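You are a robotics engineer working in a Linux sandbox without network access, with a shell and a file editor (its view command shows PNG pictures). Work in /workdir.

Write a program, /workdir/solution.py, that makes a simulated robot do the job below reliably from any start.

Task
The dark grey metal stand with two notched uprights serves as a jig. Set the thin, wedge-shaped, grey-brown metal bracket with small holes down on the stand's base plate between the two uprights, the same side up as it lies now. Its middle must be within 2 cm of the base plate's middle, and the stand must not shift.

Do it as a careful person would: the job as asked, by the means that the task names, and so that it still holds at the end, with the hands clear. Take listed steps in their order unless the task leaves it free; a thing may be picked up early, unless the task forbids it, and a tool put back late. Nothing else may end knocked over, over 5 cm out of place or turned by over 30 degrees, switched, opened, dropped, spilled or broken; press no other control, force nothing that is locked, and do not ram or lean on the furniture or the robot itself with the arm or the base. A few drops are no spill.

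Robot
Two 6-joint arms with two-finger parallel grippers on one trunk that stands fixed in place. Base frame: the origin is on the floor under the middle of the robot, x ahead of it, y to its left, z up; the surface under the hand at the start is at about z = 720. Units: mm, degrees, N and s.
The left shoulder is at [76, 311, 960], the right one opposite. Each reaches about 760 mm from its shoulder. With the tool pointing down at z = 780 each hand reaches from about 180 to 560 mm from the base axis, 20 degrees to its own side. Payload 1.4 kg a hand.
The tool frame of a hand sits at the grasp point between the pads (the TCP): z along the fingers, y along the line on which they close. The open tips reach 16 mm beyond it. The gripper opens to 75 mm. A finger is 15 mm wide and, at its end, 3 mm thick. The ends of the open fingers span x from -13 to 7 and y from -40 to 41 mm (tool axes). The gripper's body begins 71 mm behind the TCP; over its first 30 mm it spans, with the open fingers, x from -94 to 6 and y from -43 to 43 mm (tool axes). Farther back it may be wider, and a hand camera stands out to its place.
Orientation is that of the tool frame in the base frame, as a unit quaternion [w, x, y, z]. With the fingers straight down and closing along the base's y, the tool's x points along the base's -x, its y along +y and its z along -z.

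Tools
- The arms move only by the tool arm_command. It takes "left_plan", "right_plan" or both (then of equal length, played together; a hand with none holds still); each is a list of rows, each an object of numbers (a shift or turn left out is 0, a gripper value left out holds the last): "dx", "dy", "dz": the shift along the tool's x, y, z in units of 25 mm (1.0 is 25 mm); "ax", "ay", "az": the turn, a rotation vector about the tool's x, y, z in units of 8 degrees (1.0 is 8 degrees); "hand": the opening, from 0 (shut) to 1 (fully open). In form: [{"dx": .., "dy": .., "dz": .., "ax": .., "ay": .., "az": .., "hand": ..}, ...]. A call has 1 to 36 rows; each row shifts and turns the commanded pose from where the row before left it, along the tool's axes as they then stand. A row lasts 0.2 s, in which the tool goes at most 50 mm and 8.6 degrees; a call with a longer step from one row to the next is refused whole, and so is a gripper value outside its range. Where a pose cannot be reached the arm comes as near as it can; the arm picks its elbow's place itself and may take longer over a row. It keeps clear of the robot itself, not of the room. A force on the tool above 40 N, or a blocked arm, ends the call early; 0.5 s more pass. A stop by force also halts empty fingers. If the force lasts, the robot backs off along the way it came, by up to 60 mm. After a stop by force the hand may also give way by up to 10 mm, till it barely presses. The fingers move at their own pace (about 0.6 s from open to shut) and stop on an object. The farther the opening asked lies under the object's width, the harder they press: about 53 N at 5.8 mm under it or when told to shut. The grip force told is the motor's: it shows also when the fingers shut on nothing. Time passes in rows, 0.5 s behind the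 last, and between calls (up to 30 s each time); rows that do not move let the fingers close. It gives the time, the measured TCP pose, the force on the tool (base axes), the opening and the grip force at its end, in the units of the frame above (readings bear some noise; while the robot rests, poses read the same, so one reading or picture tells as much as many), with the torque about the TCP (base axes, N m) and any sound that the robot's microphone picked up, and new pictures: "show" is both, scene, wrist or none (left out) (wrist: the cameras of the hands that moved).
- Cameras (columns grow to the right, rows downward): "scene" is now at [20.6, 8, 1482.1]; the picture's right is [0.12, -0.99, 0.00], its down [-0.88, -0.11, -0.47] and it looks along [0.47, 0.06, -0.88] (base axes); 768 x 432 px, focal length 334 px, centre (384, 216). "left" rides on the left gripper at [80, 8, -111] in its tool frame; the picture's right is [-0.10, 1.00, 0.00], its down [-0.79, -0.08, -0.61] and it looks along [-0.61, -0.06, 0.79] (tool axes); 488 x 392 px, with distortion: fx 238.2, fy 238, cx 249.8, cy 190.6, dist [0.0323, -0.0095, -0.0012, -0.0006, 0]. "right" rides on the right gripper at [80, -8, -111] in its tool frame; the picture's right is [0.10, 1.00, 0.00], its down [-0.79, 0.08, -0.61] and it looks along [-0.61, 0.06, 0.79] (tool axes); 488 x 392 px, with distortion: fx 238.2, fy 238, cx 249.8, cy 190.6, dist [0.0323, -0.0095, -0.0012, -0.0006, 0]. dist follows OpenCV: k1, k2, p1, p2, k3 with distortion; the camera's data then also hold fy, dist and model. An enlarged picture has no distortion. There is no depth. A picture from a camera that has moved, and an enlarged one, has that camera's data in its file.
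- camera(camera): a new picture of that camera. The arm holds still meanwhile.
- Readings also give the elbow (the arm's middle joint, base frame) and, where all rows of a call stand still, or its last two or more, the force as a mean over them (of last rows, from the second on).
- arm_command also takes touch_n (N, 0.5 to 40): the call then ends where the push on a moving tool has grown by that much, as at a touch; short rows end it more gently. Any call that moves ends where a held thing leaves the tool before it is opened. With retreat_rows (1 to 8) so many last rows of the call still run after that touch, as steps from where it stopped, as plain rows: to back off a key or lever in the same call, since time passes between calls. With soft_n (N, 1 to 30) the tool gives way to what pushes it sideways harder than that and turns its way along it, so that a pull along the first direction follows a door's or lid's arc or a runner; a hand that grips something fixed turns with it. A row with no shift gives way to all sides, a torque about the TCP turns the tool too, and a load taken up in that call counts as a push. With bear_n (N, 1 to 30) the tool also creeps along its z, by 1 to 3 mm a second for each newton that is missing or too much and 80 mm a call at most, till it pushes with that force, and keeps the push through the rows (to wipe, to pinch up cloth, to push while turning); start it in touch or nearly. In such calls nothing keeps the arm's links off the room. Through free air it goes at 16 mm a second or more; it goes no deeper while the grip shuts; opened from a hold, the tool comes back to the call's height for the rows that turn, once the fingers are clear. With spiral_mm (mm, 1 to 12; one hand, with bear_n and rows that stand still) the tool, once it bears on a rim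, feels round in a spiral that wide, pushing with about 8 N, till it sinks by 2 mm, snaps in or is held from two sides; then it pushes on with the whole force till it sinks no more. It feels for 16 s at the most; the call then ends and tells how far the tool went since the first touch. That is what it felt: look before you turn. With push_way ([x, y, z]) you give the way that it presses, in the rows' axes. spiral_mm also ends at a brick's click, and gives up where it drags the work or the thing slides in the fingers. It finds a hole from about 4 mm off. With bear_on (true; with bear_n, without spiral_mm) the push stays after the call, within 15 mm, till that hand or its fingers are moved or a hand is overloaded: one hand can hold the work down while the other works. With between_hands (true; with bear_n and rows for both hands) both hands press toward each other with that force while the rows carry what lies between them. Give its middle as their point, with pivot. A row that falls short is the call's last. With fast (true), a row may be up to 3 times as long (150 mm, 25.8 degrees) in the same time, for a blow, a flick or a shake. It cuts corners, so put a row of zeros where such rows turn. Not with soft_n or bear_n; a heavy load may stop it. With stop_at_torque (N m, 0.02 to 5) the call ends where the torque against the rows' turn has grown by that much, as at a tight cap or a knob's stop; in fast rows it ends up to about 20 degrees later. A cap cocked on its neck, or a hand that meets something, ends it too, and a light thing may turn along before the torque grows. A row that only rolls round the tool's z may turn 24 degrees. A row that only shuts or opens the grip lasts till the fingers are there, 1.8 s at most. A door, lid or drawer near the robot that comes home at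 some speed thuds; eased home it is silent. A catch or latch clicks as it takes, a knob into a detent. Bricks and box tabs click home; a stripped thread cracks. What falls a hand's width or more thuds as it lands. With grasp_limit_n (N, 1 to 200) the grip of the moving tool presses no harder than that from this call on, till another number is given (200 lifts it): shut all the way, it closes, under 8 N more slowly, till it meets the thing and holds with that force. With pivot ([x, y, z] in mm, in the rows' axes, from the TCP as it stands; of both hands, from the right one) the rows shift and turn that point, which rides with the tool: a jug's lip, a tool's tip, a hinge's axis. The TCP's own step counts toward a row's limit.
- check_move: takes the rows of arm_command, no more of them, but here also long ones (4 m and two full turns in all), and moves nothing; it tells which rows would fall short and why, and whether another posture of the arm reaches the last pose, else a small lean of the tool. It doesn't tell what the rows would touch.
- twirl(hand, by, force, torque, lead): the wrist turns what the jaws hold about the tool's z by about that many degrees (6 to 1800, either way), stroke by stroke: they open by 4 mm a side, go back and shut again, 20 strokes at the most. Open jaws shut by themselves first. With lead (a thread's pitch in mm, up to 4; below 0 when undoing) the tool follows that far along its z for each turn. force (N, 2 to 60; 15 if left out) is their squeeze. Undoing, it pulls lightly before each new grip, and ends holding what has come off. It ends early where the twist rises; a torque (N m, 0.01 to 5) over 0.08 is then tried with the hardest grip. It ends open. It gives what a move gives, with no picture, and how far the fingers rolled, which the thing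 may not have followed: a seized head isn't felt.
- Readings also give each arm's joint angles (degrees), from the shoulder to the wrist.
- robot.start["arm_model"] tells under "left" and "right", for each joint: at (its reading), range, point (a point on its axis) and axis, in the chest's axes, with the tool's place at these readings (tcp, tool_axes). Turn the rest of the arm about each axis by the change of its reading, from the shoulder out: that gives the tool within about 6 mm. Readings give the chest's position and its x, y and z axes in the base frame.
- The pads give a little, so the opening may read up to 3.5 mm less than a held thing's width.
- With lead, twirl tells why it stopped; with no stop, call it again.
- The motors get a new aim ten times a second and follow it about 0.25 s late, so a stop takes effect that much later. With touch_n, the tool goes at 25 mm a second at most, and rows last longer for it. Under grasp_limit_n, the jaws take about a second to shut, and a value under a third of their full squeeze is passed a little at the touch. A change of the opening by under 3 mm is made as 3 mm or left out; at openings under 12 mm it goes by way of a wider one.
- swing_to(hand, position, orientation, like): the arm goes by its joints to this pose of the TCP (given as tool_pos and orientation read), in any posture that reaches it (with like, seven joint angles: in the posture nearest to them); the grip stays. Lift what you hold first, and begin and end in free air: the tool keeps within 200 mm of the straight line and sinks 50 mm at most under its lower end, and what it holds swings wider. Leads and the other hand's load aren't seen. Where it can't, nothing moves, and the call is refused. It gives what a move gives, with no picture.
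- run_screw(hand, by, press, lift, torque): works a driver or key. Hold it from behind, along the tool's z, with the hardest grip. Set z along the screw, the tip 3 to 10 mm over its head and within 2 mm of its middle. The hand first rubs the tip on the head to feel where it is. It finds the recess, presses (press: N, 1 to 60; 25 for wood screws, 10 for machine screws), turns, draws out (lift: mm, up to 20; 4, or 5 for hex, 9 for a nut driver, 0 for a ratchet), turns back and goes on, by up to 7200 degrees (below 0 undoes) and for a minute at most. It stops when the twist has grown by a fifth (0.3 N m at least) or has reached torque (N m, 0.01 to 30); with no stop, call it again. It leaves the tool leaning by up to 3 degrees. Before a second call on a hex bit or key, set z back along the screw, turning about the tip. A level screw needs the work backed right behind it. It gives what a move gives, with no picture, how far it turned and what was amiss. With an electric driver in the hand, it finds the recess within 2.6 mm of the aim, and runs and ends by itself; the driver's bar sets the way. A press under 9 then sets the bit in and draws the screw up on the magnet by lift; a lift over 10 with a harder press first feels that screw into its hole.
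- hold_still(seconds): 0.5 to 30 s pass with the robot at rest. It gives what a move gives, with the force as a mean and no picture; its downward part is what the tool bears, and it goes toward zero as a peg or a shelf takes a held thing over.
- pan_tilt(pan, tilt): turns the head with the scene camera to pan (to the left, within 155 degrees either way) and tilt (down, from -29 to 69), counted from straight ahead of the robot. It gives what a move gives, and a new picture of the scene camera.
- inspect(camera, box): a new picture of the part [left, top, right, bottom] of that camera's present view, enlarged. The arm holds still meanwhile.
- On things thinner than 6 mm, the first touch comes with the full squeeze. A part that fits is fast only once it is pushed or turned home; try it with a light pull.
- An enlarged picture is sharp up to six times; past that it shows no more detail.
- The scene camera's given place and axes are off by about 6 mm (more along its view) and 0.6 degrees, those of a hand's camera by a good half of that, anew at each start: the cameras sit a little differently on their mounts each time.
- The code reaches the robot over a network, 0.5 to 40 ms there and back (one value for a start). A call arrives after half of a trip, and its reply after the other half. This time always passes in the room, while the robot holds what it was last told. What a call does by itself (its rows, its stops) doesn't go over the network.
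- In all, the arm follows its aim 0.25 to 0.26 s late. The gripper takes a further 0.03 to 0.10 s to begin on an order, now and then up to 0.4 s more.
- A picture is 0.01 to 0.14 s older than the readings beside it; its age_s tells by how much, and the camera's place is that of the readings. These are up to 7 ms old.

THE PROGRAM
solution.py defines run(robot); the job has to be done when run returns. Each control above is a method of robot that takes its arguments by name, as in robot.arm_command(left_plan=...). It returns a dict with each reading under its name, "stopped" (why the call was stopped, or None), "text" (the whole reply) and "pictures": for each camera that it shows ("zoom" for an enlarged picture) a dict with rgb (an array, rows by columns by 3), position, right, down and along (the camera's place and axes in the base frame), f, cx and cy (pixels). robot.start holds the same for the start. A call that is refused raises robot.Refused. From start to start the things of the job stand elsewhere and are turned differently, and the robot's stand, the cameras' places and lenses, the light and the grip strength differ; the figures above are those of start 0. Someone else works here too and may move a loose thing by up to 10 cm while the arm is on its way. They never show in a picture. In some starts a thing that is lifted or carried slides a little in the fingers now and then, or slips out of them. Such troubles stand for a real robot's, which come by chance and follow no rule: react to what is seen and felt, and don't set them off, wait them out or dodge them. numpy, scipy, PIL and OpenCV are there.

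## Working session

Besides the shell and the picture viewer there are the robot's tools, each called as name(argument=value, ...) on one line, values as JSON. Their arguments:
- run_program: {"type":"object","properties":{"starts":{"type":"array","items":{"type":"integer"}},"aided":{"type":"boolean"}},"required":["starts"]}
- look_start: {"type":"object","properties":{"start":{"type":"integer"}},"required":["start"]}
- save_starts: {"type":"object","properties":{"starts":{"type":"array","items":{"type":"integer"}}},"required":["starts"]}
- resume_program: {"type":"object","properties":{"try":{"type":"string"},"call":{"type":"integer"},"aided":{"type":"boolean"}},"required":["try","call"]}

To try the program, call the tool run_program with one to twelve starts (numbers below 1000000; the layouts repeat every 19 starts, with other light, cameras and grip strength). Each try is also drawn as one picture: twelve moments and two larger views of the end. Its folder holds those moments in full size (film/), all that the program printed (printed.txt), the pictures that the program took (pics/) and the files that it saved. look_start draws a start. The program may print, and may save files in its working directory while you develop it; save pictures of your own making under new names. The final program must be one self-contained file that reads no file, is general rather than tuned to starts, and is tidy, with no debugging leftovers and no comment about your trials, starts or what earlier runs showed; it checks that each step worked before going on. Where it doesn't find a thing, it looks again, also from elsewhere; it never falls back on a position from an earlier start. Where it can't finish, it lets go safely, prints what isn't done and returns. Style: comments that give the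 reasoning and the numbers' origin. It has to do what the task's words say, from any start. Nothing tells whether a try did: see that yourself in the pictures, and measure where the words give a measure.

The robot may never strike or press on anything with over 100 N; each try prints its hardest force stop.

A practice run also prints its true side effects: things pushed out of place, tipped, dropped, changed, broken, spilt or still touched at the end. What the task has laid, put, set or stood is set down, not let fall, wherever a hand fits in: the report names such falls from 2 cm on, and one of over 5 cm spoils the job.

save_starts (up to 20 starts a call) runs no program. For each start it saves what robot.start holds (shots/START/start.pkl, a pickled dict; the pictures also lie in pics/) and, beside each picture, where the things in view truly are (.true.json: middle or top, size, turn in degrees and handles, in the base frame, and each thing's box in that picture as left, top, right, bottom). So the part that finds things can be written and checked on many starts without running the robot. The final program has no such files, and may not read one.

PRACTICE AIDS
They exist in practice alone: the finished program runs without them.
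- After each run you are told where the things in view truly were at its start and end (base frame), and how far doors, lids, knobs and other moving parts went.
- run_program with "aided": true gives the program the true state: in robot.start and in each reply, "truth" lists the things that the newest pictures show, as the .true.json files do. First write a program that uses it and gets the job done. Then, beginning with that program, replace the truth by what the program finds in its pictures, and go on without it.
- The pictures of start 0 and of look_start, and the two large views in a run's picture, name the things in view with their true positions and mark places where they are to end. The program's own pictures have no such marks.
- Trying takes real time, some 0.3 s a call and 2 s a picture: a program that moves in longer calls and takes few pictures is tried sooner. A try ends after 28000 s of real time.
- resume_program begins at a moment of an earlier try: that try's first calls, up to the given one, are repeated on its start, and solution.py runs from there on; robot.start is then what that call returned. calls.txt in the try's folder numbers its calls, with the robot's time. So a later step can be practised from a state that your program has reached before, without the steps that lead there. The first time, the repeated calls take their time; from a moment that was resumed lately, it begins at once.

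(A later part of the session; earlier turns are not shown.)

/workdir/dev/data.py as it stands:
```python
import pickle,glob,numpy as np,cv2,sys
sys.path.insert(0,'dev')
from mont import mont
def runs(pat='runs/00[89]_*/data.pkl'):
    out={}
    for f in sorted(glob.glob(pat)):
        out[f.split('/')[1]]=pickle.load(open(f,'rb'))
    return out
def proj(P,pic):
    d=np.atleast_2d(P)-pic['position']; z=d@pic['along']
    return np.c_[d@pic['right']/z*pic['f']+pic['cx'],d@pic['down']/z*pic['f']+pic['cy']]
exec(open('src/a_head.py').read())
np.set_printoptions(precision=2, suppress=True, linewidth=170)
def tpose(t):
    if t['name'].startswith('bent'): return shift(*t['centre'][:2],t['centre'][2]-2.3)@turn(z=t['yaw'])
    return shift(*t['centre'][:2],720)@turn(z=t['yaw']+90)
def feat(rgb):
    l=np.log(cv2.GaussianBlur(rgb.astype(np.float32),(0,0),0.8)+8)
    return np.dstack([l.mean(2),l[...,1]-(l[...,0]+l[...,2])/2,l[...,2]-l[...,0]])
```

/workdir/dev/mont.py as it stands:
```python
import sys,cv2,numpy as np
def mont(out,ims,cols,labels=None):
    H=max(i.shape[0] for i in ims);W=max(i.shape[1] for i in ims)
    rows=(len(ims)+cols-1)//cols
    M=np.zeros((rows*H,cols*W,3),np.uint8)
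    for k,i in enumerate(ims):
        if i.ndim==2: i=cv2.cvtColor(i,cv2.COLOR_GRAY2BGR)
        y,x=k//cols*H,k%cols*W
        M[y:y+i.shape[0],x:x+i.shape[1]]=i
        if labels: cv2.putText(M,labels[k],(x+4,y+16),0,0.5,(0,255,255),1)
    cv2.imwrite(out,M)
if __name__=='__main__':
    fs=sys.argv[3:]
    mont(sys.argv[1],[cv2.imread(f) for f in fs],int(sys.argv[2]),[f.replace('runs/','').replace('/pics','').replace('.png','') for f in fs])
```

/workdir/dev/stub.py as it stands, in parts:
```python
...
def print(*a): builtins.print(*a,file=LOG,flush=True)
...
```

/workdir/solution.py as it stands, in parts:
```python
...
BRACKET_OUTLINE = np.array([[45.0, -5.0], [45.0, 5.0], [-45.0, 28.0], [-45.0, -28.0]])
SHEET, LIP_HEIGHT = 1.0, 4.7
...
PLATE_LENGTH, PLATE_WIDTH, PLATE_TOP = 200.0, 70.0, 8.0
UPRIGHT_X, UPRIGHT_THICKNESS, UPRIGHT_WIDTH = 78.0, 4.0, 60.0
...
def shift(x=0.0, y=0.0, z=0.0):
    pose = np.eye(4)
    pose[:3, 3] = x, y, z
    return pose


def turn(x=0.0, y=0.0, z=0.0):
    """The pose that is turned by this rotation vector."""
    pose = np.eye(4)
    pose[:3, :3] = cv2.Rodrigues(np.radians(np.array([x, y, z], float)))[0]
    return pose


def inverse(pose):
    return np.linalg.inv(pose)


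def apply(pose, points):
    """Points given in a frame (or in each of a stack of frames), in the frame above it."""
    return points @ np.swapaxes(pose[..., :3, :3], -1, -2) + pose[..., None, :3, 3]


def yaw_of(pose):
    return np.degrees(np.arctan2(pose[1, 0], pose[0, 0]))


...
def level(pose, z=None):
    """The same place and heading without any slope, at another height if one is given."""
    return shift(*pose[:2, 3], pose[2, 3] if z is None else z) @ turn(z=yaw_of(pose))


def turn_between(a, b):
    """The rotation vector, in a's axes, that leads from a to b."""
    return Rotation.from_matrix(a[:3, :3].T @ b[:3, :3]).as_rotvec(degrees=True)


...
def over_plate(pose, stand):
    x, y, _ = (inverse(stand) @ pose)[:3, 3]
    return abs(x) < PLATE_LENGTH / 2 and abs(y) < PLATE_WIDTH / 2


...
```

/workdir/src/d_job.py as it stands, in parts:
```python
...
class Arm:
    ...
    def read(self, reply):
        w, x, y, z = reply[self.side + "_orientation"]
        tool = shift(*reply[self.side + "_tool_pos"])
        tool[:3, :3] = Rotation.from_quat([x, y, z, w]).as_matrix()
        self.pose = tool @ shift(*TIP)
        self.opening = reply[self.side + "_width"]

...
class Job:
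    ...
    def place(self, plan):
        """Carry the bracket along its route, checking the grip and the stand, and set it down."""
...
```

```bash
cd /workdir && cat > src/b_vision.py <<'E'

# --------------------------------------------------------------------------------------- seeing

# A colour is (brightness, greenness, blueness) on a logarithmic scale, less that of the green mat
# in the same picture. This takes out each camera's gain and cast. Values as measured in pictures.
MAT, BROWN, STEEL = np.array([[0.0, 0.0, 0.0], [-0.45, -0.06, -0.23], [-0.3, -0.14, 0.07]], np.float32)
SPREAD = np.array([0.35, 0.045, 0.1], np.float32)

# edges: each runs anticlockwise, as (start, end, lowest z, highest z).
Shape = namedtuple("Shape", "colour outline top edges")


def flat_shape(colour, outline, tops, more_edges=()):
    edges = [(a, b, 0.0, top) for a, b, top in zip(outline, np.roll(outline, -1, axis=0), tops)]
    return Shape(colour, outline, tops[0], edges + list(more_edges))


BRACKET = flat_shape(BROWN, BRACKET_OUTLINE, (SHEET, LIP_HEIGHT, SHEET, SHEET))
# The uprights mirror their surroundings, so only the lines at their feet are of use.
FOOT = np.array([[1.0, -1.0], [1.0, 1.0]]) * [UPRIGHT_X - UPRIGHT_THICKNESS / 2, UPRIGHT_WIDTH / 2]
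STAND = flat_shape(STEEL, np.array([[1, -1], [1, 1], [-1, 1], [-1, -1]]) * [PLATE_LENGTH / 2, PLATE_WIDTH / 2],
                   (PLATE_TOP,) * 4, [(*FOOT * end, PLATE_TOP, PLATE_TOP) for end in (1, -1)])


def likeness(colours, colour):
    """From 1 for this very colour to 0 for quite another. Shade counts for less than glare."""
    off = (colours - colour) / SPREAD
    off[..., 0] *= np.where(off[..., 0] < 0, 0.5, 1.0)
    return np.exp(-0.5 * np.sum(off ** 2, axis=-1))


class View:
    """A picture and its camera. Where the picture shows nothing of use, its colours are NaN."""

    def __init__(self, picture):
        self.place = np.array(picture["position"], float)
        self.axes = np.array([picture["right"], picture["down"], picture["along"]], float)
        self.focal = np.array([picture["f"], picture.get("fy", picture["f"])])
        self.centre = np.array([picture["cx"], picture["cy"]]) - 0.5
        self.distortion = picture.get("dist", np.zeros(5))[:2]  # the other terms come to under a pixel
        smooth = cv2.GaussianBlur(np.asarray(picture["rgb"], np.float32), (0, 0), 0.8)
        red, green, blue = cv2.split(np.log(smooth + 8.0))  # the offset tames the grain in the dark
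        colours = np.dstack([(red + green + blue) / 3, green - (red + blue) / 2, blue - red])
        # The mat is the greenest of the large areas that are neither dark, blue nor yellow.
        plain = colours[(np.abs(colours[..., 2]) < 0.35) & (colours[..., 0] > np.median(colours[..., 0]) - 0.3)]
        self.colours = colours - np.median(plain[plain[:, 1] >= np.percentile(plain[:, 1], 90) - 0.05], axis=0)

    def pixels(self, points):
        local = (points - self.place) @ self.axes.T
        flat = local[..., :2] / np.maximum(local[..., 2:], 1.0)
        square = np.minimum(np.sum(flat ** 2, axis=-1, keepdims=True), 2.5)  # the picture's corners are at 1.8
        return flat * (1 + self.distortion[0] * square + self.distortion[1] * square ** 2) * self.focal + self.centre

    def at(self, pixels):
        """The colours at a table of pixel places."""
        return cv2.remap(self.colours, np.clip(pixels, -9, 9999).astype(np.float32), None, cv2.INTER_LINEAR,
                         borderValue=(np.nan,) * 3)

    def hide(self, points, margin):
        """Blank out what these points span, and so many pixels round it."""
        hull = cv2.convexHull(np.clip(self.pixels(points), -9999, 9999).round().astype(np.int32))
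        mask = cv2.fillConvexPoly(np.zeros(self.colours.shape[:2], np.uint8), hull, 1)
        self.colours[cv2.dilate(mask, disc(margin)) > 0] = np.nan

    def from_above(self, pose, reach, cell):
        """The colours of this frame's xy plane, in square cells: rows along x, columns along y."""
        line = np.arange(-round(reach / cell), round(reach / cell) + 1) * cell
        grid = np.stack([*np.meshgrid(line, line, indexing="ij"), np.zeros((len(line),) * 2)], axis=-1)
        return self.at(self.pixels(apply(pose, grid)))


def disc(radius):
    return cv2.getStructuringElement(cv2.MORPH_ELLIPSE, (2 * round(radius) + 1,) * 2)


def filled(outline, size):
    """A square mask of this size, filled within an outline given in cells from its middle."""
    corners = ((outline[:, ::-1] + size // 2) * 16).round().astype(np.int32)
    return cv2.fillConvexPoly(np.zeros((size, size), np.float32), cv2.convexHull(corners), 1.0, shift=4)


def search(view, shape, around, reach, yaws, count=1):
    """Where in this frame's plane the shape's colour fills its outline and is absent just outside.

    Returns the best places as (score, pose); the score is 1 for a perfect match.
    """
    cell, rim = 2.0, 4
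    half = int(np.linalg.norm(shape.outline, axis=1).max() / cell) + rim + 2
    like = likeness(view.from_above(around @ shift(z=shape.top), reach + half * cell, cell), shape.colour)
    like, known = np.nan_to_num(like).astype(np.float32), np.isfinite(like).astype(np.float32)

    def mean(mask, if_hidden):
        total, seen = (cv2.matchTemplate(layer, mask, cv2.TM_CCORR) / mask.sum() for layer in (like, known))
        doubt = np.maximum(0.4 - seen, 0.0)  # a place that is mostly out of sight must not win
        return (total + doubt * if_hidden) / (seen + doubt)

    scores = []
    for yaw in yaws:
        inside = filled(shape.outline @ turn(z=yaw)[:2, :2].T / cell, 2 * half + 1)
        scores.append(mean(inside, 0.0) - mean(cv2.dilate(inside, disc(rim)) - inside, 1.0))
    best, which = np.max(scores, axis=0), np.argmax(scores, axis=0)
    found = []
    for _ in range(count):
        row, column = np.unravel_index(best.argmax(), best.shape)
        x, y = (np.array([row, column]) - len(best) // 2) * cell
        found.append((float(best[row, column]), around @ shift(x, y) @ turn(z=yaws[which[row, column]])))
        cv2.circle(best, (int(column), int(row)), half, -1.0, -1)
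    return found


def silhouette(view, shape, pose):
    """Points every 3 mm along the shape's edges as the camera sees them, and their normals in the picture."""
    eye = apply(inverse(pose), view.place[None])[0]
    points, ways = [], []
    for a, b, low, high in shape.edges:
        length = np.linalg.norm(b - a)
        way = (b - a) / length
        faces_eye = np.dot(eye[:2] - a, [way[1], -way[0]]) > 0
        if not (faces_eye and low == high):  # a foot line is then behind its upright
            for along in np.arange(2.0, length - 1.0, 3.0):
                points.append([*(a + way * along), low if faces_eye else high])
                ways.append([*way, 0.0])
    points = np.array(points)
    ways = view.pixels(apply(pose, points + ways)) - view.pixels(apply(pose, points))
    normals = ways[:, ::-1] * [-1, 1]
    return points, normals / np.maximum(np.linalg.norm(normals, axis=1, keepdims=True), 1e-9)


def find_edges(view, colour, pixels, normals, reach):
    """Along each normal, how far away the colour ends and how clearly; NaN where that is hidden."""
    width = 3
    offsets = np.arange(-reach - width - 0.5, reach + width + 1.0)
    beside = normals[:, ::-1] * [-1, 1]
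    lines = np.mean([view.at((pixels + beside * side)[:, None] + offsets[:, None] * normals[:, None])
                     for side in (-1.0, 0.0, 1.0)], axis=0)
    means = np.lib.stride_tricks.sliding_window_view(lines, width, axis=1).mean(axis=-1)
    inner, outer = means[:, :-width], means[:, width:]
    gain = np.maximum(np.sqrt(likeness(inner, colour)) - np.sqrt(likeness(outer, colour)), 0.0)
    strength = np.linalg.norm((outer - inner) / SPREAD, axis=-1) * np.sqrt(gain)
    hidden = np.isnan(strength[:, reach + 1])
    strength = np.nan_to_num(strength)
    rows, peak = np.arange(len(pixels)), strength[:, 1:-1].argmax(axis=1) + 1
    before, top, after = (strength[rows, peak + step] for step in (-1, 0, 1))
    fraction = np.clip(0.5 * (after - before) / np.maximum(2 * top - before - after, 1e-6), -1.0, 1.0)
    return peak - reach - 1 + fraction, np.where(hidden, np.nan, top)


def fit(view, shape, guess, leeway):
    """The pose at which the shape's edges lie on those in the picture, and the share of them that do.

    leeway says how far off the guess may well be: along its x, y and z, and about them.
    """
    def posed(change):
        return guess @ shift(*change[:3]) @ turn(*change[3:])

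    change, leeway = np.zeros(6), np.array(leeway, float)
    scale = view.focal[0] / np.linalg.norm(guess[:3, 3] - view.place)  # pixels to the mm
    for reach in (round(7 * scale) + 2, round(4 * scale) + 2, round(2 * scale) + 2, 3):
        points, normals = silhouette(view, shape, posed(change))
        pixels = view.pixels(apply(posed(change), points))
        offsets, strength = find_edges(view, shape.colour, pixels, normals, reach)
        targets = pixels + offsets[:, None] * normals
        clear = np.clip(np.nan_to_num(strength) - 0.5, 0.0, 1.0)

        def misses(change):
            return np.sum((view.pixels(apply(posed(change), points)) - targets) * normals, axis=1)

        for tolerance in (reach, reach / 2, reach / 3):
            miss = misses(change)
            slopes = np.array([misses(change + step) - miss for step in np.eye(6) * 0.01]) / 0.01
            # Neighbouring points err alike, so each counts as if it were good to 2 pixels only.
            weighted = slopes * clear / (1 + (miss / tolerance) ** 2) ** 2 / 2.0 ** 2
            change = change - np.linalg.solve(weighted @ slopes.T + np.diag(leeway ** -2.0),
                                              weighted @ miss + change / leeway ** 2)
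    matched = np.sum((clear > 0.3) & (np.abs(misses(change)) < 1.0 + 0.7 * scale))
    return posed(change), matched / max(np.isfinite(strength).sum(), 0.4 * len(points))
E
cat > dev/tv1.py <<'E'
import sys,time; sys.path.insert(0,'dev')
from data import *
exec(open('src/b_vision.py').read())
R=runs()
FLAT=(15,15,.1,.1,.1,8)
for k,D in R.items():
    for i,d in enumerate(D):
        if d['tag']!='over': continue
        if d['T']['b']['centre'][2]<700: continue
        t=time.time(); v=View(d['pic'])
        S=search(v,STAND,shift(500,0,720),350,np.arange(0,180,6),2)
        B=search(v,BRACKET,shift(500,0,720),350,np.arange(0,360,10),2)
        tb,ts=tpose(d['T']['b']),tpose(d['T']['s'])
        s,qs=fit(View(D[i+2]['pic']),STAND,S[0][1],FLAT)
        g=B[0][1]; g=level(g,728 if over_plate(g,s) else 720)
        b,qb=fit(View(D[i+1]['pic']),BRACKET,g,FLAT)
        print(k[4:],'S %.2f %.2f'%(S[0][0],S[1][0]),S[0][1][:2,3]-s[:2,3],'q%.2f'%qs,s[:2,3]-ts[:2,3],'%.1f'%(yaw_of(s)-45),'| B %.2f %.2f'%(B[0][0],B[1][0]),B[0][1][:2,3]-b[:2,3],'q%.2f'%qb,b[:2,3]-tb[:2,3],'%.1f'%turn_between(tb,b)[2],'rel',(b-tb-s+ts)[:2,3],'%.1fs'%(time.time()-t))
E
python3 dev/tv1.py
```

```text
start19 S 0.75 0.26 [-1.9   2.41] q0.57 [2.9  3.59] 0.4 | B 0.80 0.35 [ 0.4  -0.02] q0.93 [-2.4  10.02] -3.1 rel [-5.3   6.43] 0.5s
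start19 S 0.76 0.26 [-1.96  2.36] q0.57 [2.96 3.64] 0.4 | B 0.79 0.33 [0.37 0.17] q0.93 [-2.37  8.83] -3.3 rel [-5.34  5.2 ] 0.5s
start19 S 0.75 0.26 [-1.97  2.38] q0.57 [2.97 3.62] 0.4 | B 0.80 0.33 [-0.63 -1.86] q0.93 [-2.37  8.86] -3.1 rel [-5.33  5.24] 0.5s
start19 S 0.75 0.26 [-1.97  2.39] q0.57 [2.97 3.61] 0.4 | B 0.80 0.33 [-1.2  -0.78] q0.93 [-1.8   8.78] -3.5 rel [-4.77  5.18] 0.5s
start19 S 0.75 0.26 [-1.95  2.4 ] q0.57 [2.95 3.6 ] 0.4 | B 0.80 0.33 [0.46 0.37] q0.93 [-2.46  8.63] -3.0 rel [-5.41  5.03] 0.5s
start19 S 0.75 0.26 [-1.95  2.4 ] q0.57 [2.95 3.6 ] 0.4 | B 0.80 0.33 [ 0.31 -0.9 ] q0.93 [-2.31  8.9 ] -2.9 rel [-5.27  5.3 ] 0.5s
start19 S 0.75 0.26 [-1.98  2.37] q0.57 [2.98 3.63] 0.4 | B 0.79 0.33 [-1.25 -0.93] q0.93 [-1.75  8.93] -3.6 rel [-4.72  5.3 ] 0.5s
start19 S 0.75 0.26 [-1.85  2.49] q0.57 [2.85 3.51] 0.4 | B 0.78 0.33 [-0.96 -2.12] q0.93 [-2.04  9.12] -3.3 rel [-4.89  5.61] 0.5s
start20 S 0.72 0.22 [-1.66  1.79] q0.57 [ -3.34 -11.79] 0.1 | B 0.79 0.43 [-0.99 -0.85] q0.94 [-4.01 -5.15] -3.4 rel [-0.67  6.64] 0.5s
start20 S 0.72 0.23 [-1.6   1.87] q0.57 [ -3.4  -11.87] 0.1 | B 0.78 0.42 [ 0.6  -0.86] q0.90 [-4.6  -7.14] -3.2 rel [-1.2   4.73] 0.5s
start20 S 0.51 0.22 [-1.73  1.78] q0.56 [ -3.27 -11.78] 0.0 | B 0.77 0.43 [ 3.62 -2.94] q0.93 [-6.62 -7.06] -3.6 rel [-3.34  4.72] 0.5s
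start21 S 0.74 0.22 [-2.75  3.17] q0.57 [ 7.75 -3.17] 0.0 | B 0.80 0.34 [0.7  0.47] q0.94 [6.3  3.53] -3.5 rel [-1.45  6.7 ] 0.5s
start21 S 0.74 0.22 [-2.73  3.21] q0.57 [ 7.73 -3.21] -0.0 | B 0.79 0.34 [ 0.31 -1.47] q0.90 [5.69 2.47] -3.7 rel [-2.04  5.67] 0.5s
start21 S 0.53 0.22 [-2.74  3.22] q0.57 [ 7.74 -3.22] 0.0 | B 0.77 0.34 [ 2.79 -2.58] q0.89 [4.21 1.58] -3.8 rel [-3.53  4.8 ] 0.5s
start22 S 0.67 0.29 [-3.87  0.98] q0.46 [3.87 2.02] -1.0 | B 0.78 0.44 [0.14 0.51] q0.91 [-0.14  6.49] -3.2 rel [-4.    4.47] 0.5s
start22 S 0.68 0.31 [-3.64  0.87] q0.52 [3.64 2.13] -0.9 | B 0.74 0.45 [0.86 0.95] q0.94 [-0.86  5.05] -3.1 rel [-4.51  2.92] 0.5s
start22 S 0.48 0.29 [-2.81  0.  ] q0.53 [2.81 3.  ] 0.1 | B 0.83 0.44 [ 5.99 -1.73] q0.94 [1.01 3.73] -3.5 rel [-1.79  0.73] 0.5s
start23 S 0.74 0.28 [-3.17  2.19] q0.48 [-11.83   5.81] 0.5 | B 0.75 0.37 [-0.65 -0.41] q0.85 [-19.35   9.41] -3.2 rel [-7.52  3.6 ] 0.5s
start23 S 0.53 0.30 [-3.21  2.14] q0.47 [-11.79   5.86] 0.5 | B 0.71 0.37 [ 1.91 -4.89] q0.85 [-15.91   9.89] -2.9 rel [-4.12  4.03] 0.5s
start24 S 0.70 0.25 [-3.85  2.09] q0.55 [ 2.85 -9.09] -0.0 | B 0.81 0.40 [ 0.33 -1.  ] q0.93 [-1.33 -3.  ] -3.6 rel [-4.18  6.1 ] 0.5s
start24 S 0.49 0.26 [-3.83  2.1 ] q0.54 [ 2.83 -9.1 ] 0.0 | B 0.76 0.39 [ 5.31 -0.66] q0.94 [-1.31 -5.34] -3.8 rel [-4.14  3.76] 0.5s
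start25 S 0.70 0.22 [-0.94 -0.35] q0.56 [11.94  6.35] -0.5 | B 0.80 0.32 [-0.11 -1.49] q0.93 [11.11  9.49] -3.6 rel [-0.83  3.14] 0.5s
start25 S 0.51 0.23 [-0.79 -0.5 ] q0.54 [11.79  6.5 ] -0.3 | B 0.78 0.33 [ 4.21 -4.83] q0.86 [10.79  8.83] -3.5 rel [-1.    2.33] 0.5s
start26 S 0.74 0.43 [-0.41  0.73] q0.71 [  1.41 -25.73] -0.5 | B 0.80 0.37 [-1.02 -0.94] q0.91 [ -0.98 -23.06] -3.4 rel [-2.38  2.67] 0.5s
start26 S 0.53 0.45 [-0.45  0.81] q0.70 [  1.45 -25.81] -0.4 | B 0.74 0.37 [ 2.15 -3.06] q0.94 [ -2.15 -21.94] -3.8 rel [-3.6   3.87] 0.5s
start27 S 0.72 0.27 [-4.44  0.1 ] q0.45 [-2.56 -5.1 ] -0.5 | B 0.79 0.44 [ 0.51 -0.64] q0.88 [-8.51 -3.36] -4.0 rel [-5.94  1.74] 0.5s
start27 S 0.53 0.26 [-4.45  0.11] q0.45 [-2.55 -5.11] -0.5 | B 0.74 0.44 [ 2.73 -2.88] q0.88 [-7.73 -2.12] -4.2 rel [-5.18  3.  ] 0.5s
start28 S 0.71 0.21 [-2.75  3.74] q0.46 [-4.25  2.26] 0.1 | B 0.80 0.41 [-0.92 -0.66] q0.93 [-8.08  7.66] -3.5 rel [-3.83  5.4 ] 0.5s
start28 S 0.71 0.21 [-2.81  3.58] q0.47 [-4.19  2.42] 0.1 | B 0.79 0.41 [-0.94 -1.91] q0.93 [-8.06  7.91] -3.9 rel [-3.87  5.49] 0.5s
start28 S 0.52 0.21 [-2.99  3.44] q0.49 [-4.01  2.56] 0.1 | B 0.80 0.40 [ 2.91 -3.88] q0.86 [-7.91  7.88] -3.9 rel [-3.9   5.31] 0.5s
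start29 S 0.70 0.22 [-2.77  1.02] q0.54 [ 1.77 -0.02] -0.3 | B 0.82 0.42 [ 0.53 -0.53] q0.91 [-0.53  2.53] -3.8 rel [-2.3   2.56] 0.5s
start29 S 0.49 0.22 [-2.78  0.97] q0.54 [1.78 0.03] -0.3 | B 0.79 0.43 [ 5.58 -1.86] q0.94 [-2.58  3.86] -4.0 rel [-4.37  3.83] 0.5s
start30 S 0.72 0.22 [-1.18  1.21] q0.53 [ 0.18 10.79] -0.3 | B 0.78 0.41 [-0.32 -0.84] q0.93 [ 1.32 13.84] -3.5 rel [1.14 3.04] 0.4s
start30 S 0.71 0.22 [-1.23  1.17] q0.53 [ 0.23 10.83] -0.3 | B 0.67 0.40 [0.92 0.57] q0.73 [ 0.08 13.43] -3.9 rel [-0.15  2.6 ] 0.4s
start30 S 0.51 0.21 [-1.21  1.13] q0.54 [ 0.21 10.87] -0.3 | B 0.79 0.42 [ 5.1  -5.26] q0.89 [-0.1  13.26] -3.6 rel [-0.31  2.4 ] 0.4s
start31 S 0.71 0.23 [-3.32  1.55] q0.54 [-7.68  6.45] 0.1 | B 0.77 0.43 [ 0.29 -0.42] q0.95 [-12.29  11.42] -3.4 rel [-4.6   4.96] 0.5s
start31 S 0.72 0.24 [-3.2   1.57] q0.53 [-7.8   6.43] 0.1 | B 0.77 0.41 [ 0.34 -1.29] q0.93 [-11.34  11.29] -3.7 rel [-3.54  4.86] 0.5s
start31 S 0.52 0.24 [-2.44  0.98] q0.44 [-8.56  7.02] -0.7 | B 0.77 0.41 [ 2.29 -3.57] q0.89 [-12.29  11.57] -3.5 rel [-3.73  4.55] 0.5s
start32 S 0.74 0.23 [-3.81  1.7 ] q0.45 [ 4.81 -9.7 ] -0.6 | B 0.81 0.37 [1.54 0.51] q0.88 [ 3.46 -4.51] -4.2 rel [-1.35  5.18] 0.5s
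start32 S 0.52 0.20 [-3.79  1.7 ] q0.45 [ 4.79 -9.7 ] -0.7 | B 0.76 0.38 [ 4.79 -3.23] q0.90 [ 0.21 -6.77] -4.5 rel [-4.58  2.94] 0.5s
start33 S 0.72 0.29 [-6.28  0.28] q0.46 [-1.72  2.72] -0.1 | B 0.78 0.44 [-0.37 -0.11] q0.84 [-6.63  4.11] -3.7 rel [-4.91  1.39] 0.5s
start33 S 0.52 0.29 [-3.01  3.47] q0.44 [-4.99 -0.47] -0.1 | B 0.78 0.44 [ 3.72 -4.41] q0.84 [-7.72  6.41] -3.3 rel [-2.73  6.87] 0.4s
start34 S 0.69 0.19 [-3.23  0.58] q0.34 [-5.77  6.42] -1.6 | B 0.78 0.34 [-1.53 -2.04] q0.88 [-10.47   7.04] -3.7 rel [-4.7   0.62] 0.4s
start35 S 0.70 0.22 [-2.22 -0.29] q0.42 [-1.78 14.29] -1.4 | B 0.80 0.36 [-1.29 -0.91] q0.94 [-2.71 16.91] -3.6 rel [-0.93  2.63] 0.4s
start35 S 0.70 0.22 [-2.82  0.27] q0.41 [-1.18 13.73] -1.9 | B 0.81 0.35 [-0.35 -1.26] q0.94 [-2.65 17.26] -3.6 rel [-1.47  3.52] 0.5s
start35 S 0.50 0.21 [-2.7   0.09] q0.42 [-1.3  13.91] -1.9 | B 0.78 0.36 [ 3.49 -3.94] q0.86 [-3.49 16.94] -3.4 rel [-2.19  3.03] 0.5s
start36 S 0.72 0.24 [-1.44  1.99] q0.50 [2.44 3.01] -1.4 | B 0.81 0.42 [-1.3  -1.28] q0.90 [1.3  6.28] -3.6 rel [-1.14  3.27] 0.5s
start36 S 0.72 0.25 [-2.89  3.3 ] q0.57 [3.89 1.7 ] -0.1 | B 0.81 0.42 [-0.62 -0.73] q0.91 [0.62 6.73] -3.4 rel [-3.27  5.03] 0.5s
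start36 S 0.51 0.25 [-1.64  2.06] q0.48 [2.64 2.94] -1.4 | B 0.79 0.42 [ 4.44 -4.71] q0.89 [-0.44  6.71] -3.5 rel [-3.08  3.78] 0.5s
start37 S 0.71 0.21 [-3.98 -1.01] q0.33 [-3.02  5.01] -1.7 | B 0.78 0.37 [-1.61 -2.67] q0.85 [-8.39  4.67] -3.5 rel [-5.38 -0.35] 0.5s
start37 S 0.70 0.21 [-2.43 -2.42] q0.39 [-4.57  6.42] 0.3 | B 0.71 0.37 [ 0.02 -0.51] q0.89 [-7.02  4.51] -3.7 rel [-2.46 -1.92] 0.5s
start37 S 0.51 0.21 [-4.2  -0.88] q0.31 [-2.8   4.88] -1.6 | B 0.76 0.37 [ 4.13 -4.67] q0.83 [-7.13  6.67] -3.2 rel [-4.33  1.79] 0.5s
start38 S 0.72 0.25 [-2.59  0.99] q0.48 [11.59 -0.99] -1.0 | B 0.79 0.28 [ 0.15 -0.21] q0.91 [9.85 2.21] -3.6 rel [-1.74  3.21] 0.5s
start38 S 0.72 0.25 [-3.16  1.34] q0.55 [12.16 -1.34] -0.5 | B 0.78 0.29 [ 0.58 -0.2 ] q0.94 [8.42 2.2 ] -3.7 rel [-3.74  3.53] 0.5s
start38 S 0.52 0.25 [-3.56  1.57] q0.55 [12.56 -1.57] -0.2 | B 0.80 0.28 [ 2.2  -3.62] q0.90 [8.8  2.62] -3.2 rel [-3.76  4.18] 0.5s
start39 S 0.72 0.21 [-3.1   2.48] q0.50 [6.1  1.52] -0.3 | B 0.77 0.39 [-1.62 -1.42] q0.94 [4.62 5.42] -3.7 rel [-1.49  3.9 ] 0.5s
start39 S 0.72 0.22 [-2.53  1.95] q0.44 [5.53 2.05] -0.9 | B 0.75 0.39 [ 0.14 -0.05] q0.89 [3.86 6.05] -3.8 rel [-1.67  4.  ] 0.5s
start39 S 0.51 0.20 [-3.49  2.12] q0.54 [6.49 1.88] -0.3 | B 0.74 0.40 [ 3.12 -2.42] q0.90 [2.88 6.42] -4.1 rel [-3.6   4.55] 0.5s
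start40 S 0.74 0.22 [-0.85  2.56] q0.59 [-2.15 -6.56] -1.4 | B 0.81 0.26 [0.29 0.23] q0.94 [-1.29 -4.23] -4.0 rel [0.85 2.34] 0.5s
start40 S 0.74 0.22 [-0.85  2.53] q0.59 [-2.15 -6.53] -1.4 | B 0.80 0.26 [ 0.17 -0.38] q0.90 [-3.17 -4.62] -3.9 rel [-1.02  1.91] 0.5s
start40 S 0.53 0.23 [-0.82  2.47] q0.59 [-2.18 -6.47] -1.4 | B 0.82 0.27 [ 3.37 -3.35] q0.94 [-5.37 -3.65] -4.4 rel [-3.19  2.81] 0.5s
start41 S 0.68 0.35 [-2.99 -0.81] q0.35 [-7.01  9.81] -0.9 | B 0.79 0.34 [-0.76 -0.54] q0.98 [-9.24 11.54] -3.3 rel [-2.23  1.73] 0.4s
start41 S 0.68 0.34 [-3.32 -0.41] q0.36 [-6.68  9.41] -1.4 | B 0.73 0.35 [-0.56 -0.35] q0.99 [-9.44 11.35] -2.7 rel [-2.76  1.94] 0.4s
start41 S 0.48 0.34 [-3.31 -0.21] q0.38 [-6.69  9.21] -1.5 | B 0.81 0.35 [ 6.54 -2.6 ] q0.91 [-9.54 10.6 ] -3.7 rel [-2.84  1.39] 0.5s
start42 S 0.73 0.24 [-3.15  1.54] q0.47 [ 6.15 -1.54] -0.2 | B 0.77 0.37 [-1.22 -1.7 ] q0.86 [1.22 0.7 ] -3.7 rel [-4.93  2.23] 0.5s
start42 S 0.52 0.26 [-3.11  1.6 ] q0.47 [ 6.11 -1.6 ] -0.2 | B 0.74 0.38 [ 2.89 -3.68] q0.84 [2.11 2.68] -3.5 rel [-4.01  4.27] 0.5s
```

```bash
cd /workdir && cat >> dev/data.py <<'E'
def overlay(pic,v,shape,pose,col=(0,255,255),im=None,edges=True,k=1):
    if im is None:
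        im=pic['rgb'][:,:,::-1].copy()
        im[np.isnan(v.colours[...,0])]//=2
        im=cv2.resize(im,None,fx=k,fy=k,interpolation=cv2.INTER_CUBIC)
    p,n=silhouette(v,shape,pose); px=v.pixels(apply(pose,p))
    for q in px: cv2.circle(im,tuple(np.clip((q+.5)*k-.5,-99,9999).round().astype(int).tolist()),1,col,-1)
    return im
E
python3 - <<'E'
import sys,time; sys.path.insert(0,'dev')
from data import *
exec(open('src/b_vision.py').read())
R=runs()
FLAT=(15,15,.1,.1,.1,8)
ims=[]
for k in ['008_start19','009_start37']:
    D=R[k]; v=View(D[1]['pic'])
    S=search(v,STAND,shift(500,0,720),350,np.arange(0,180,6),2)
    B=search(v,BRACKET,shift(500,0,720),350,np.arange(0,360,10),2)
    v=View(D[3]['pic']); s,q=fit(v,STAND,S[0][1],FLAT); ims.append(overlay(D[3]['pic'],v,STAND,s,k=2)[:,300:1250])
    v=View(D[2]['pic']); s,q=fit(v,BRACKET,B[0][1],FLAT); ims.append(overlay(D[2]['pic'],v,BRACKET,s,k=2)[:,400:1150])
mont('v/o.png',ims,2)
E
```

```text
Traceback (most recent call last):
  File "<stdin>", line 11, in <module>
  File "/workdir/dev/data.py", line 25, in overlay
    p,n=silhouette(v,shape,pose); px=v.pixels(apply(pose,p))
        ^^^^^^^^^^
NameError: name 'silhouette' is not defined
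```

View /workdir/v/o.png

```text
The path /workdir/v/o.png does not exist. Please provide a valid path.
```

```bash
cd /workdir && echo "exec(open('src/b_vision.py').read())" >> dev/data.py && cat > dev/tv2.py <<'E'
import sys,time; sys.path.insert(0,'dev')
from data import *
R=runs()
FLAT=(15,15,.1,.1,.1,8)
ims=[]
for k in ['008_start19','009_start37']:
    D=R[k]; v=View(D[1]['pic'])
    S=search(v,STAND,shift(500,0,720),350,np.arange(0,180,6),2)
    B=search(v,BRACKET,shift(500,0,720),350,np.arange(0,360,10),2)
    v=View(D[3]['pic']); s,q=fit(v,STAND,S[0][1],FLAT); ims.append(overlay(D[3]['pic'],v,STAND,s,k=2)[:,300:1250])
    v=View(D[2]['pic']); s,q=fit(v,BRACKET,B[0][1],FLAT); ims.append(overlay(D[2]['pic'],v,BRACKET,s,k=2)[:,400:1150])
mont('v/o.png',ims,2)
E
python3 dev/tv2.py
```

```text
(no output)
```

View /workdir/v/o.png

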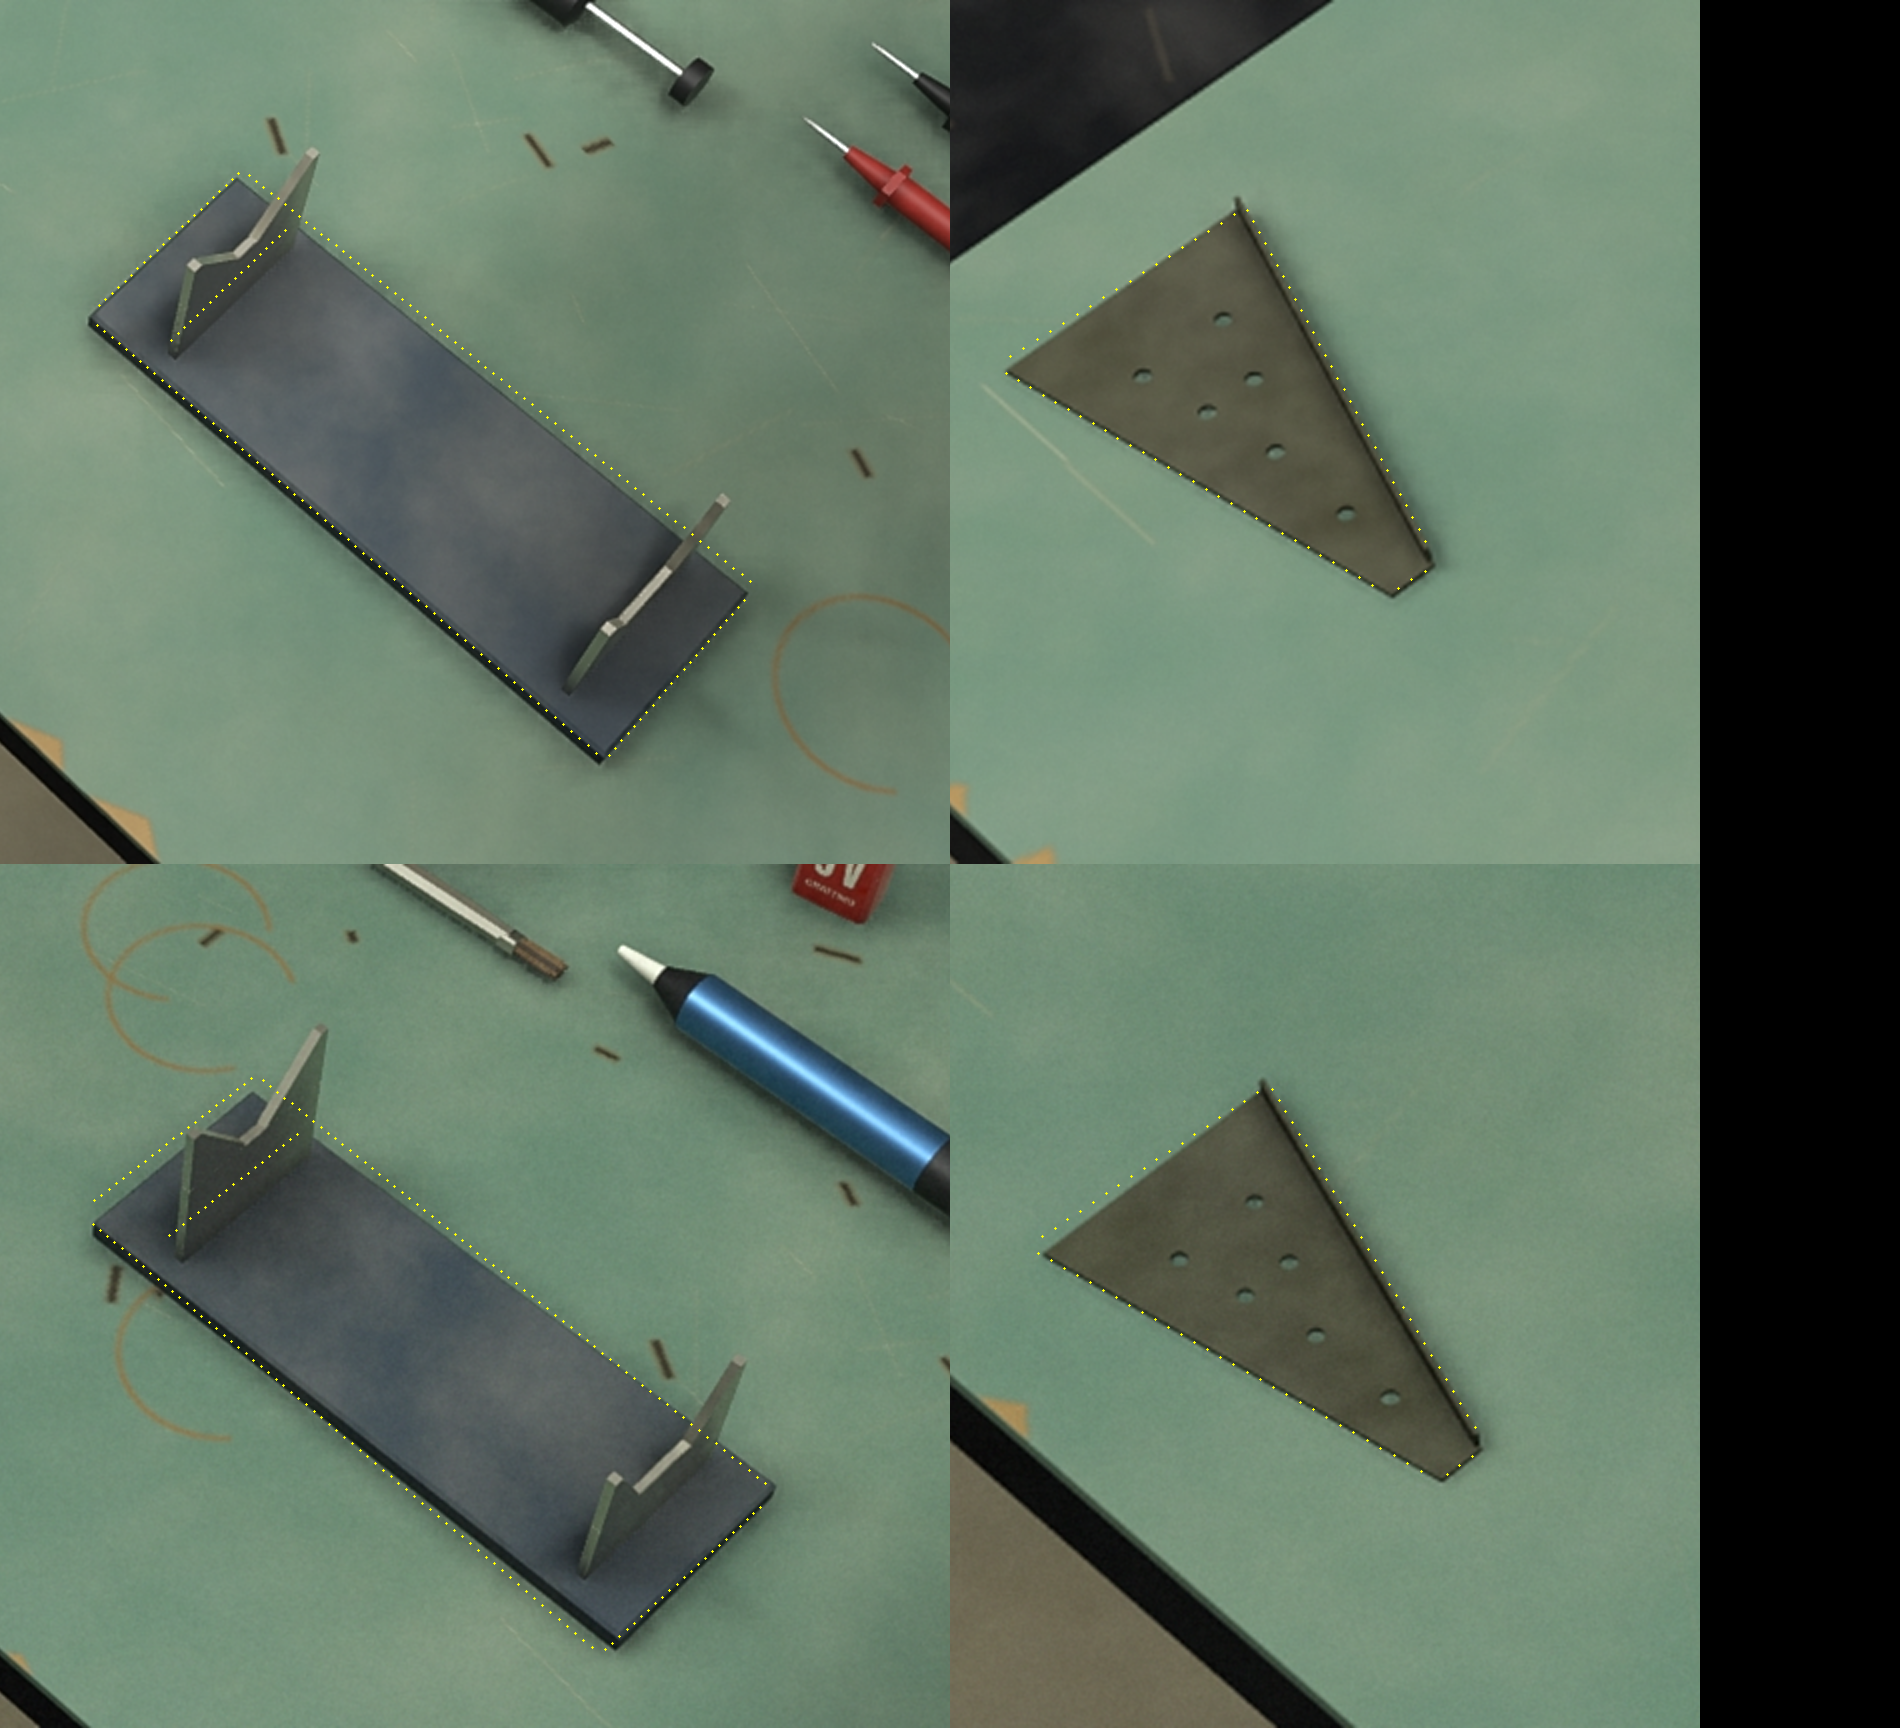

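```bash
cd /workdir && python3 - <<'E'
s=open('src/b_vision.py').read()
old=s[s.index("    inner, outer = means[:, :-width]"):s.index("    hidden = np.isnan(strength")]
new='''    # Side faces and the lip lie in deep shade, but belong to the thing.
    belongs = np.maximum(np.sqrt(likeness(means, colour)), np.clip((-0.6 - means[..., 0]) / 0.3, 0.0, 1.0))
    contrast = np.linalg.norm((means[:, width:] - means[:, :-width]) / SPREAD, axis=-1)
    strength = contrast * belongs[:, :-width] * (1.0 - 0.7 * belongs[:, width:])
'''
s=s.replace(old,new)
open('src/b_vision.py','w').write(s)
E
cat > dev/cal.py <<'E'
import sys,time; sys.path.insert(0,'dev')
from data import *
R=runs()
FLAT=(15,15,8,.1,.1,8)
out=np.array([[45,0.4],[45,11.3],[-45,28],[-45,-28]])
for it in range(3):
    B=flat_shape(BROWN,out,(SHEET,LIP_HEIGHT,SHEET,SHEET)); res=[[] for _ in range(4)]; rel=[];Q=[]
    for k,D in R.items():
        for i,d in enumerate(D):
            if d['tag']!='over' or d['T']['b']['centre'][2]<700: continue
            v=View(D[i+2]['pic']); ts=tpose(d['T']['s']); tb=tpose(d['T']['b'])
            s,qs=fit(v,STAND,search(v,STAND,ts,40,[0])[0][1],(15,15,.1,.1,.1,8))
            v=View(D[i+1]['pic']); b,q=fit(v,B,search(v,B,tb,40,[0])[0][1],(15,15,.1,.1,.1,8))
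            Q.append((qs,q,yaw_of(s)-45,turn_between(tb,b)[2]))
            if tb[2,3]>724: rel.append((inverse(s)@b)[:2,3]-(inverse(ts)@tb)[:2,3])
            for e in range(4):
                one=Shape(BROWN,out,1,[B.edges[e]]); p,n=silhouette(v,one,b); px=v.pixels(apply(b,p))
                o,st=find_edges(v,BROWN,px,n,5)
                a_,b_=B.edges[e][:2]; w=(b_-a_)/np.linalg.norm(b_-a_); nn=np.r_[w[1],-w[0],0]
                sc=np.sum((v.pixels(apply(b,p+nn))-px)*n,1)
                res[e]+=[(t,oo/c) for t,oo,c,ss in zip((p[:,:2]-a_)@w/np.linalg.norm(b_-a_),o,sc,st) if ss>1]
    print('q',np.mean(Q,0),np.min(Q,0),np.max(Q,0),'rel',np.mean(rel,0),np.std(rel,0))
    L=[]
    for e in range(4):
        r=np.array(res[e]); m=np.abs(r[:,1])<1.5; c=np.polyfit(r[m,0],r[m,1],1); print(e,len(r),m.mean().round(2),c[1].round(2),(c[0]+c[1]).round(2),r[m,1].std().round(2))
        a_,b_=B.edges[e][:2]; w=(b_-a_)/np.linalg.norm(b_-a_); nn=np.r_[w[1],-w[0]]
        L.append(np.cross(np.r_[a_+nn*c[1],1],np.r_[b_+nn*c.sum(),1]))
    out=np.array([(lambda x:x[:2]/x[2])(np.cross(L[e-1],L[e])) for e in range(4)]); print(out.tolist())
E
python3 dev/cal.py
```

```text
q [ 0.7   0.8  -0.04 -7.08] [ 0.44  0.67 -0.69 -8.  ] [ 0.88  0.85  0.45 -6.35] rel [2.59 6.59] [1.13 0.62]
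0 165 0.4 1.35 0.99 0.29
1 1955 1.0 -0.21 0.13 0.14
2 754 0.6 0.72 -2.22 0.83
3 1893 0.99 0.13 -0.2 0.15
[[46.33007619794018, 1.0348952783190295], [46.00775148347207, 10.894432680855374], [-45.738176733147014, 28.274573539618565], [-42.81295188474933, -27.435940716101822]]
q [ 0.7   0.88 -0.04 -7.07] [ 0.44  0.71 -0.69 -7.97] [ 0.88  0.94  0.45 -6.25] rel [2.2 6.6] [1.07 0.63]
0 198 1.0 0.82 -0.05 0.42
1 2016 1.0 -0.08 -0.03 0.11
2 1064 0.7 0.71 -1.62 0.8
3 1943 1.0 -0.05 -0.06 0.13
[[47.11973122381246, 1.3482231312113309], [45.96836798872643, 10.824365294252809], [-46.462684441022404, 28.377658011850478], [-41.237691042037724, -26.881009906585074]]
q [ 0.7   0.97 -0.04 -7.06] [ 0.44  0.77 -0.69 -7.95] [ 0.88  1.    0.45 -6.27] rel [1.88 6.6 ] [0.92 0.63]
0 198 1.0 -0.15 -0.15 0.35
1 2024 1.0 -0.06 -0.03 0.16
2 1173 0.96 0.47 -0.83 0.59
3 1919 1.0 -0.06 -0.03 0.17
[[46.974413678562854, 1.328165211150111], [45.815775182495464, 10.797223829162194], [-46.94273966168789, 28.440649799686536], [-40.439428701594224, -26.562481577507448]]
```

```bash
cd /workdir && sed -i 's/^out=.*/out=np.array([[45,-11.3],[45,-0.4],[-45,28],[-45,-28]])/' dev/cal.py && python3 dev/cal.py
```

```text
q [ 0.7   0.95 -0.04 -0.2 ] [ 0.44  0.59 -0.69 -1.16] [0.88 1.   0.45 0.85] rel [0.58 0.35] [0.86 0.77]
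0 197 0.96 0.22 0.21 0.5
1 2009 1.0 -0.42 -0.24 0.26
2 1172 0.99 -0.22 -0.26 0.31
3 1933 0.97 -0.25 -0.67 0.33
[[45.21610544381128, -10.580130854050974], [45.213723453300545, -0.9074860710595877], [-44.77512676304961, 27.67700664069166], [-44.74284596662075, -27.69593504957574]]
q [ 0.7   0.99 -0.04 -0.18] [ 0.44  0.74 -0.69 -1.08] [0.88 1.   0.45 0.61] rel [0.68 0.31] [0.89 0.62]
0 198 1.0 0.06 0.06 0.55
1 2016 1.0 -0.04 -0.01 0.22
2 1174 1.0 -0.02 -0.05 0.22
3 1935 1.0 0.01 -0.05 0.24
[[45.2790854615969, -10.517029012274696], [45.27016241796431, -0.9699144673167679], [-44.752907958307524, 27.65430493190706], [-44.696193516261275, -27.693282947463445]]
q [ 0.7   0.99 -0.04 -0.19] [ 0.44  0.77 -0.69 -1.09] [0.88 1.   0.45 0.59] rel [0.68 0.3 ] [0.91 0.62]
0 198 1.0 0.01 0.0 0.56
1 2016 1.0 0.01 -0.01 0.22
2 1174 1.0 -0.0 -0.01 0.22
3 1935 0.99 0.01 -0.0 0.24
[[45.290467302178975, -10.51248848025111], [45.274470592804704, -0.9647836453682471], [-44.74992811573345, 27.641080501280587], [-44.68474766022671, -27.70389364076576]]
```

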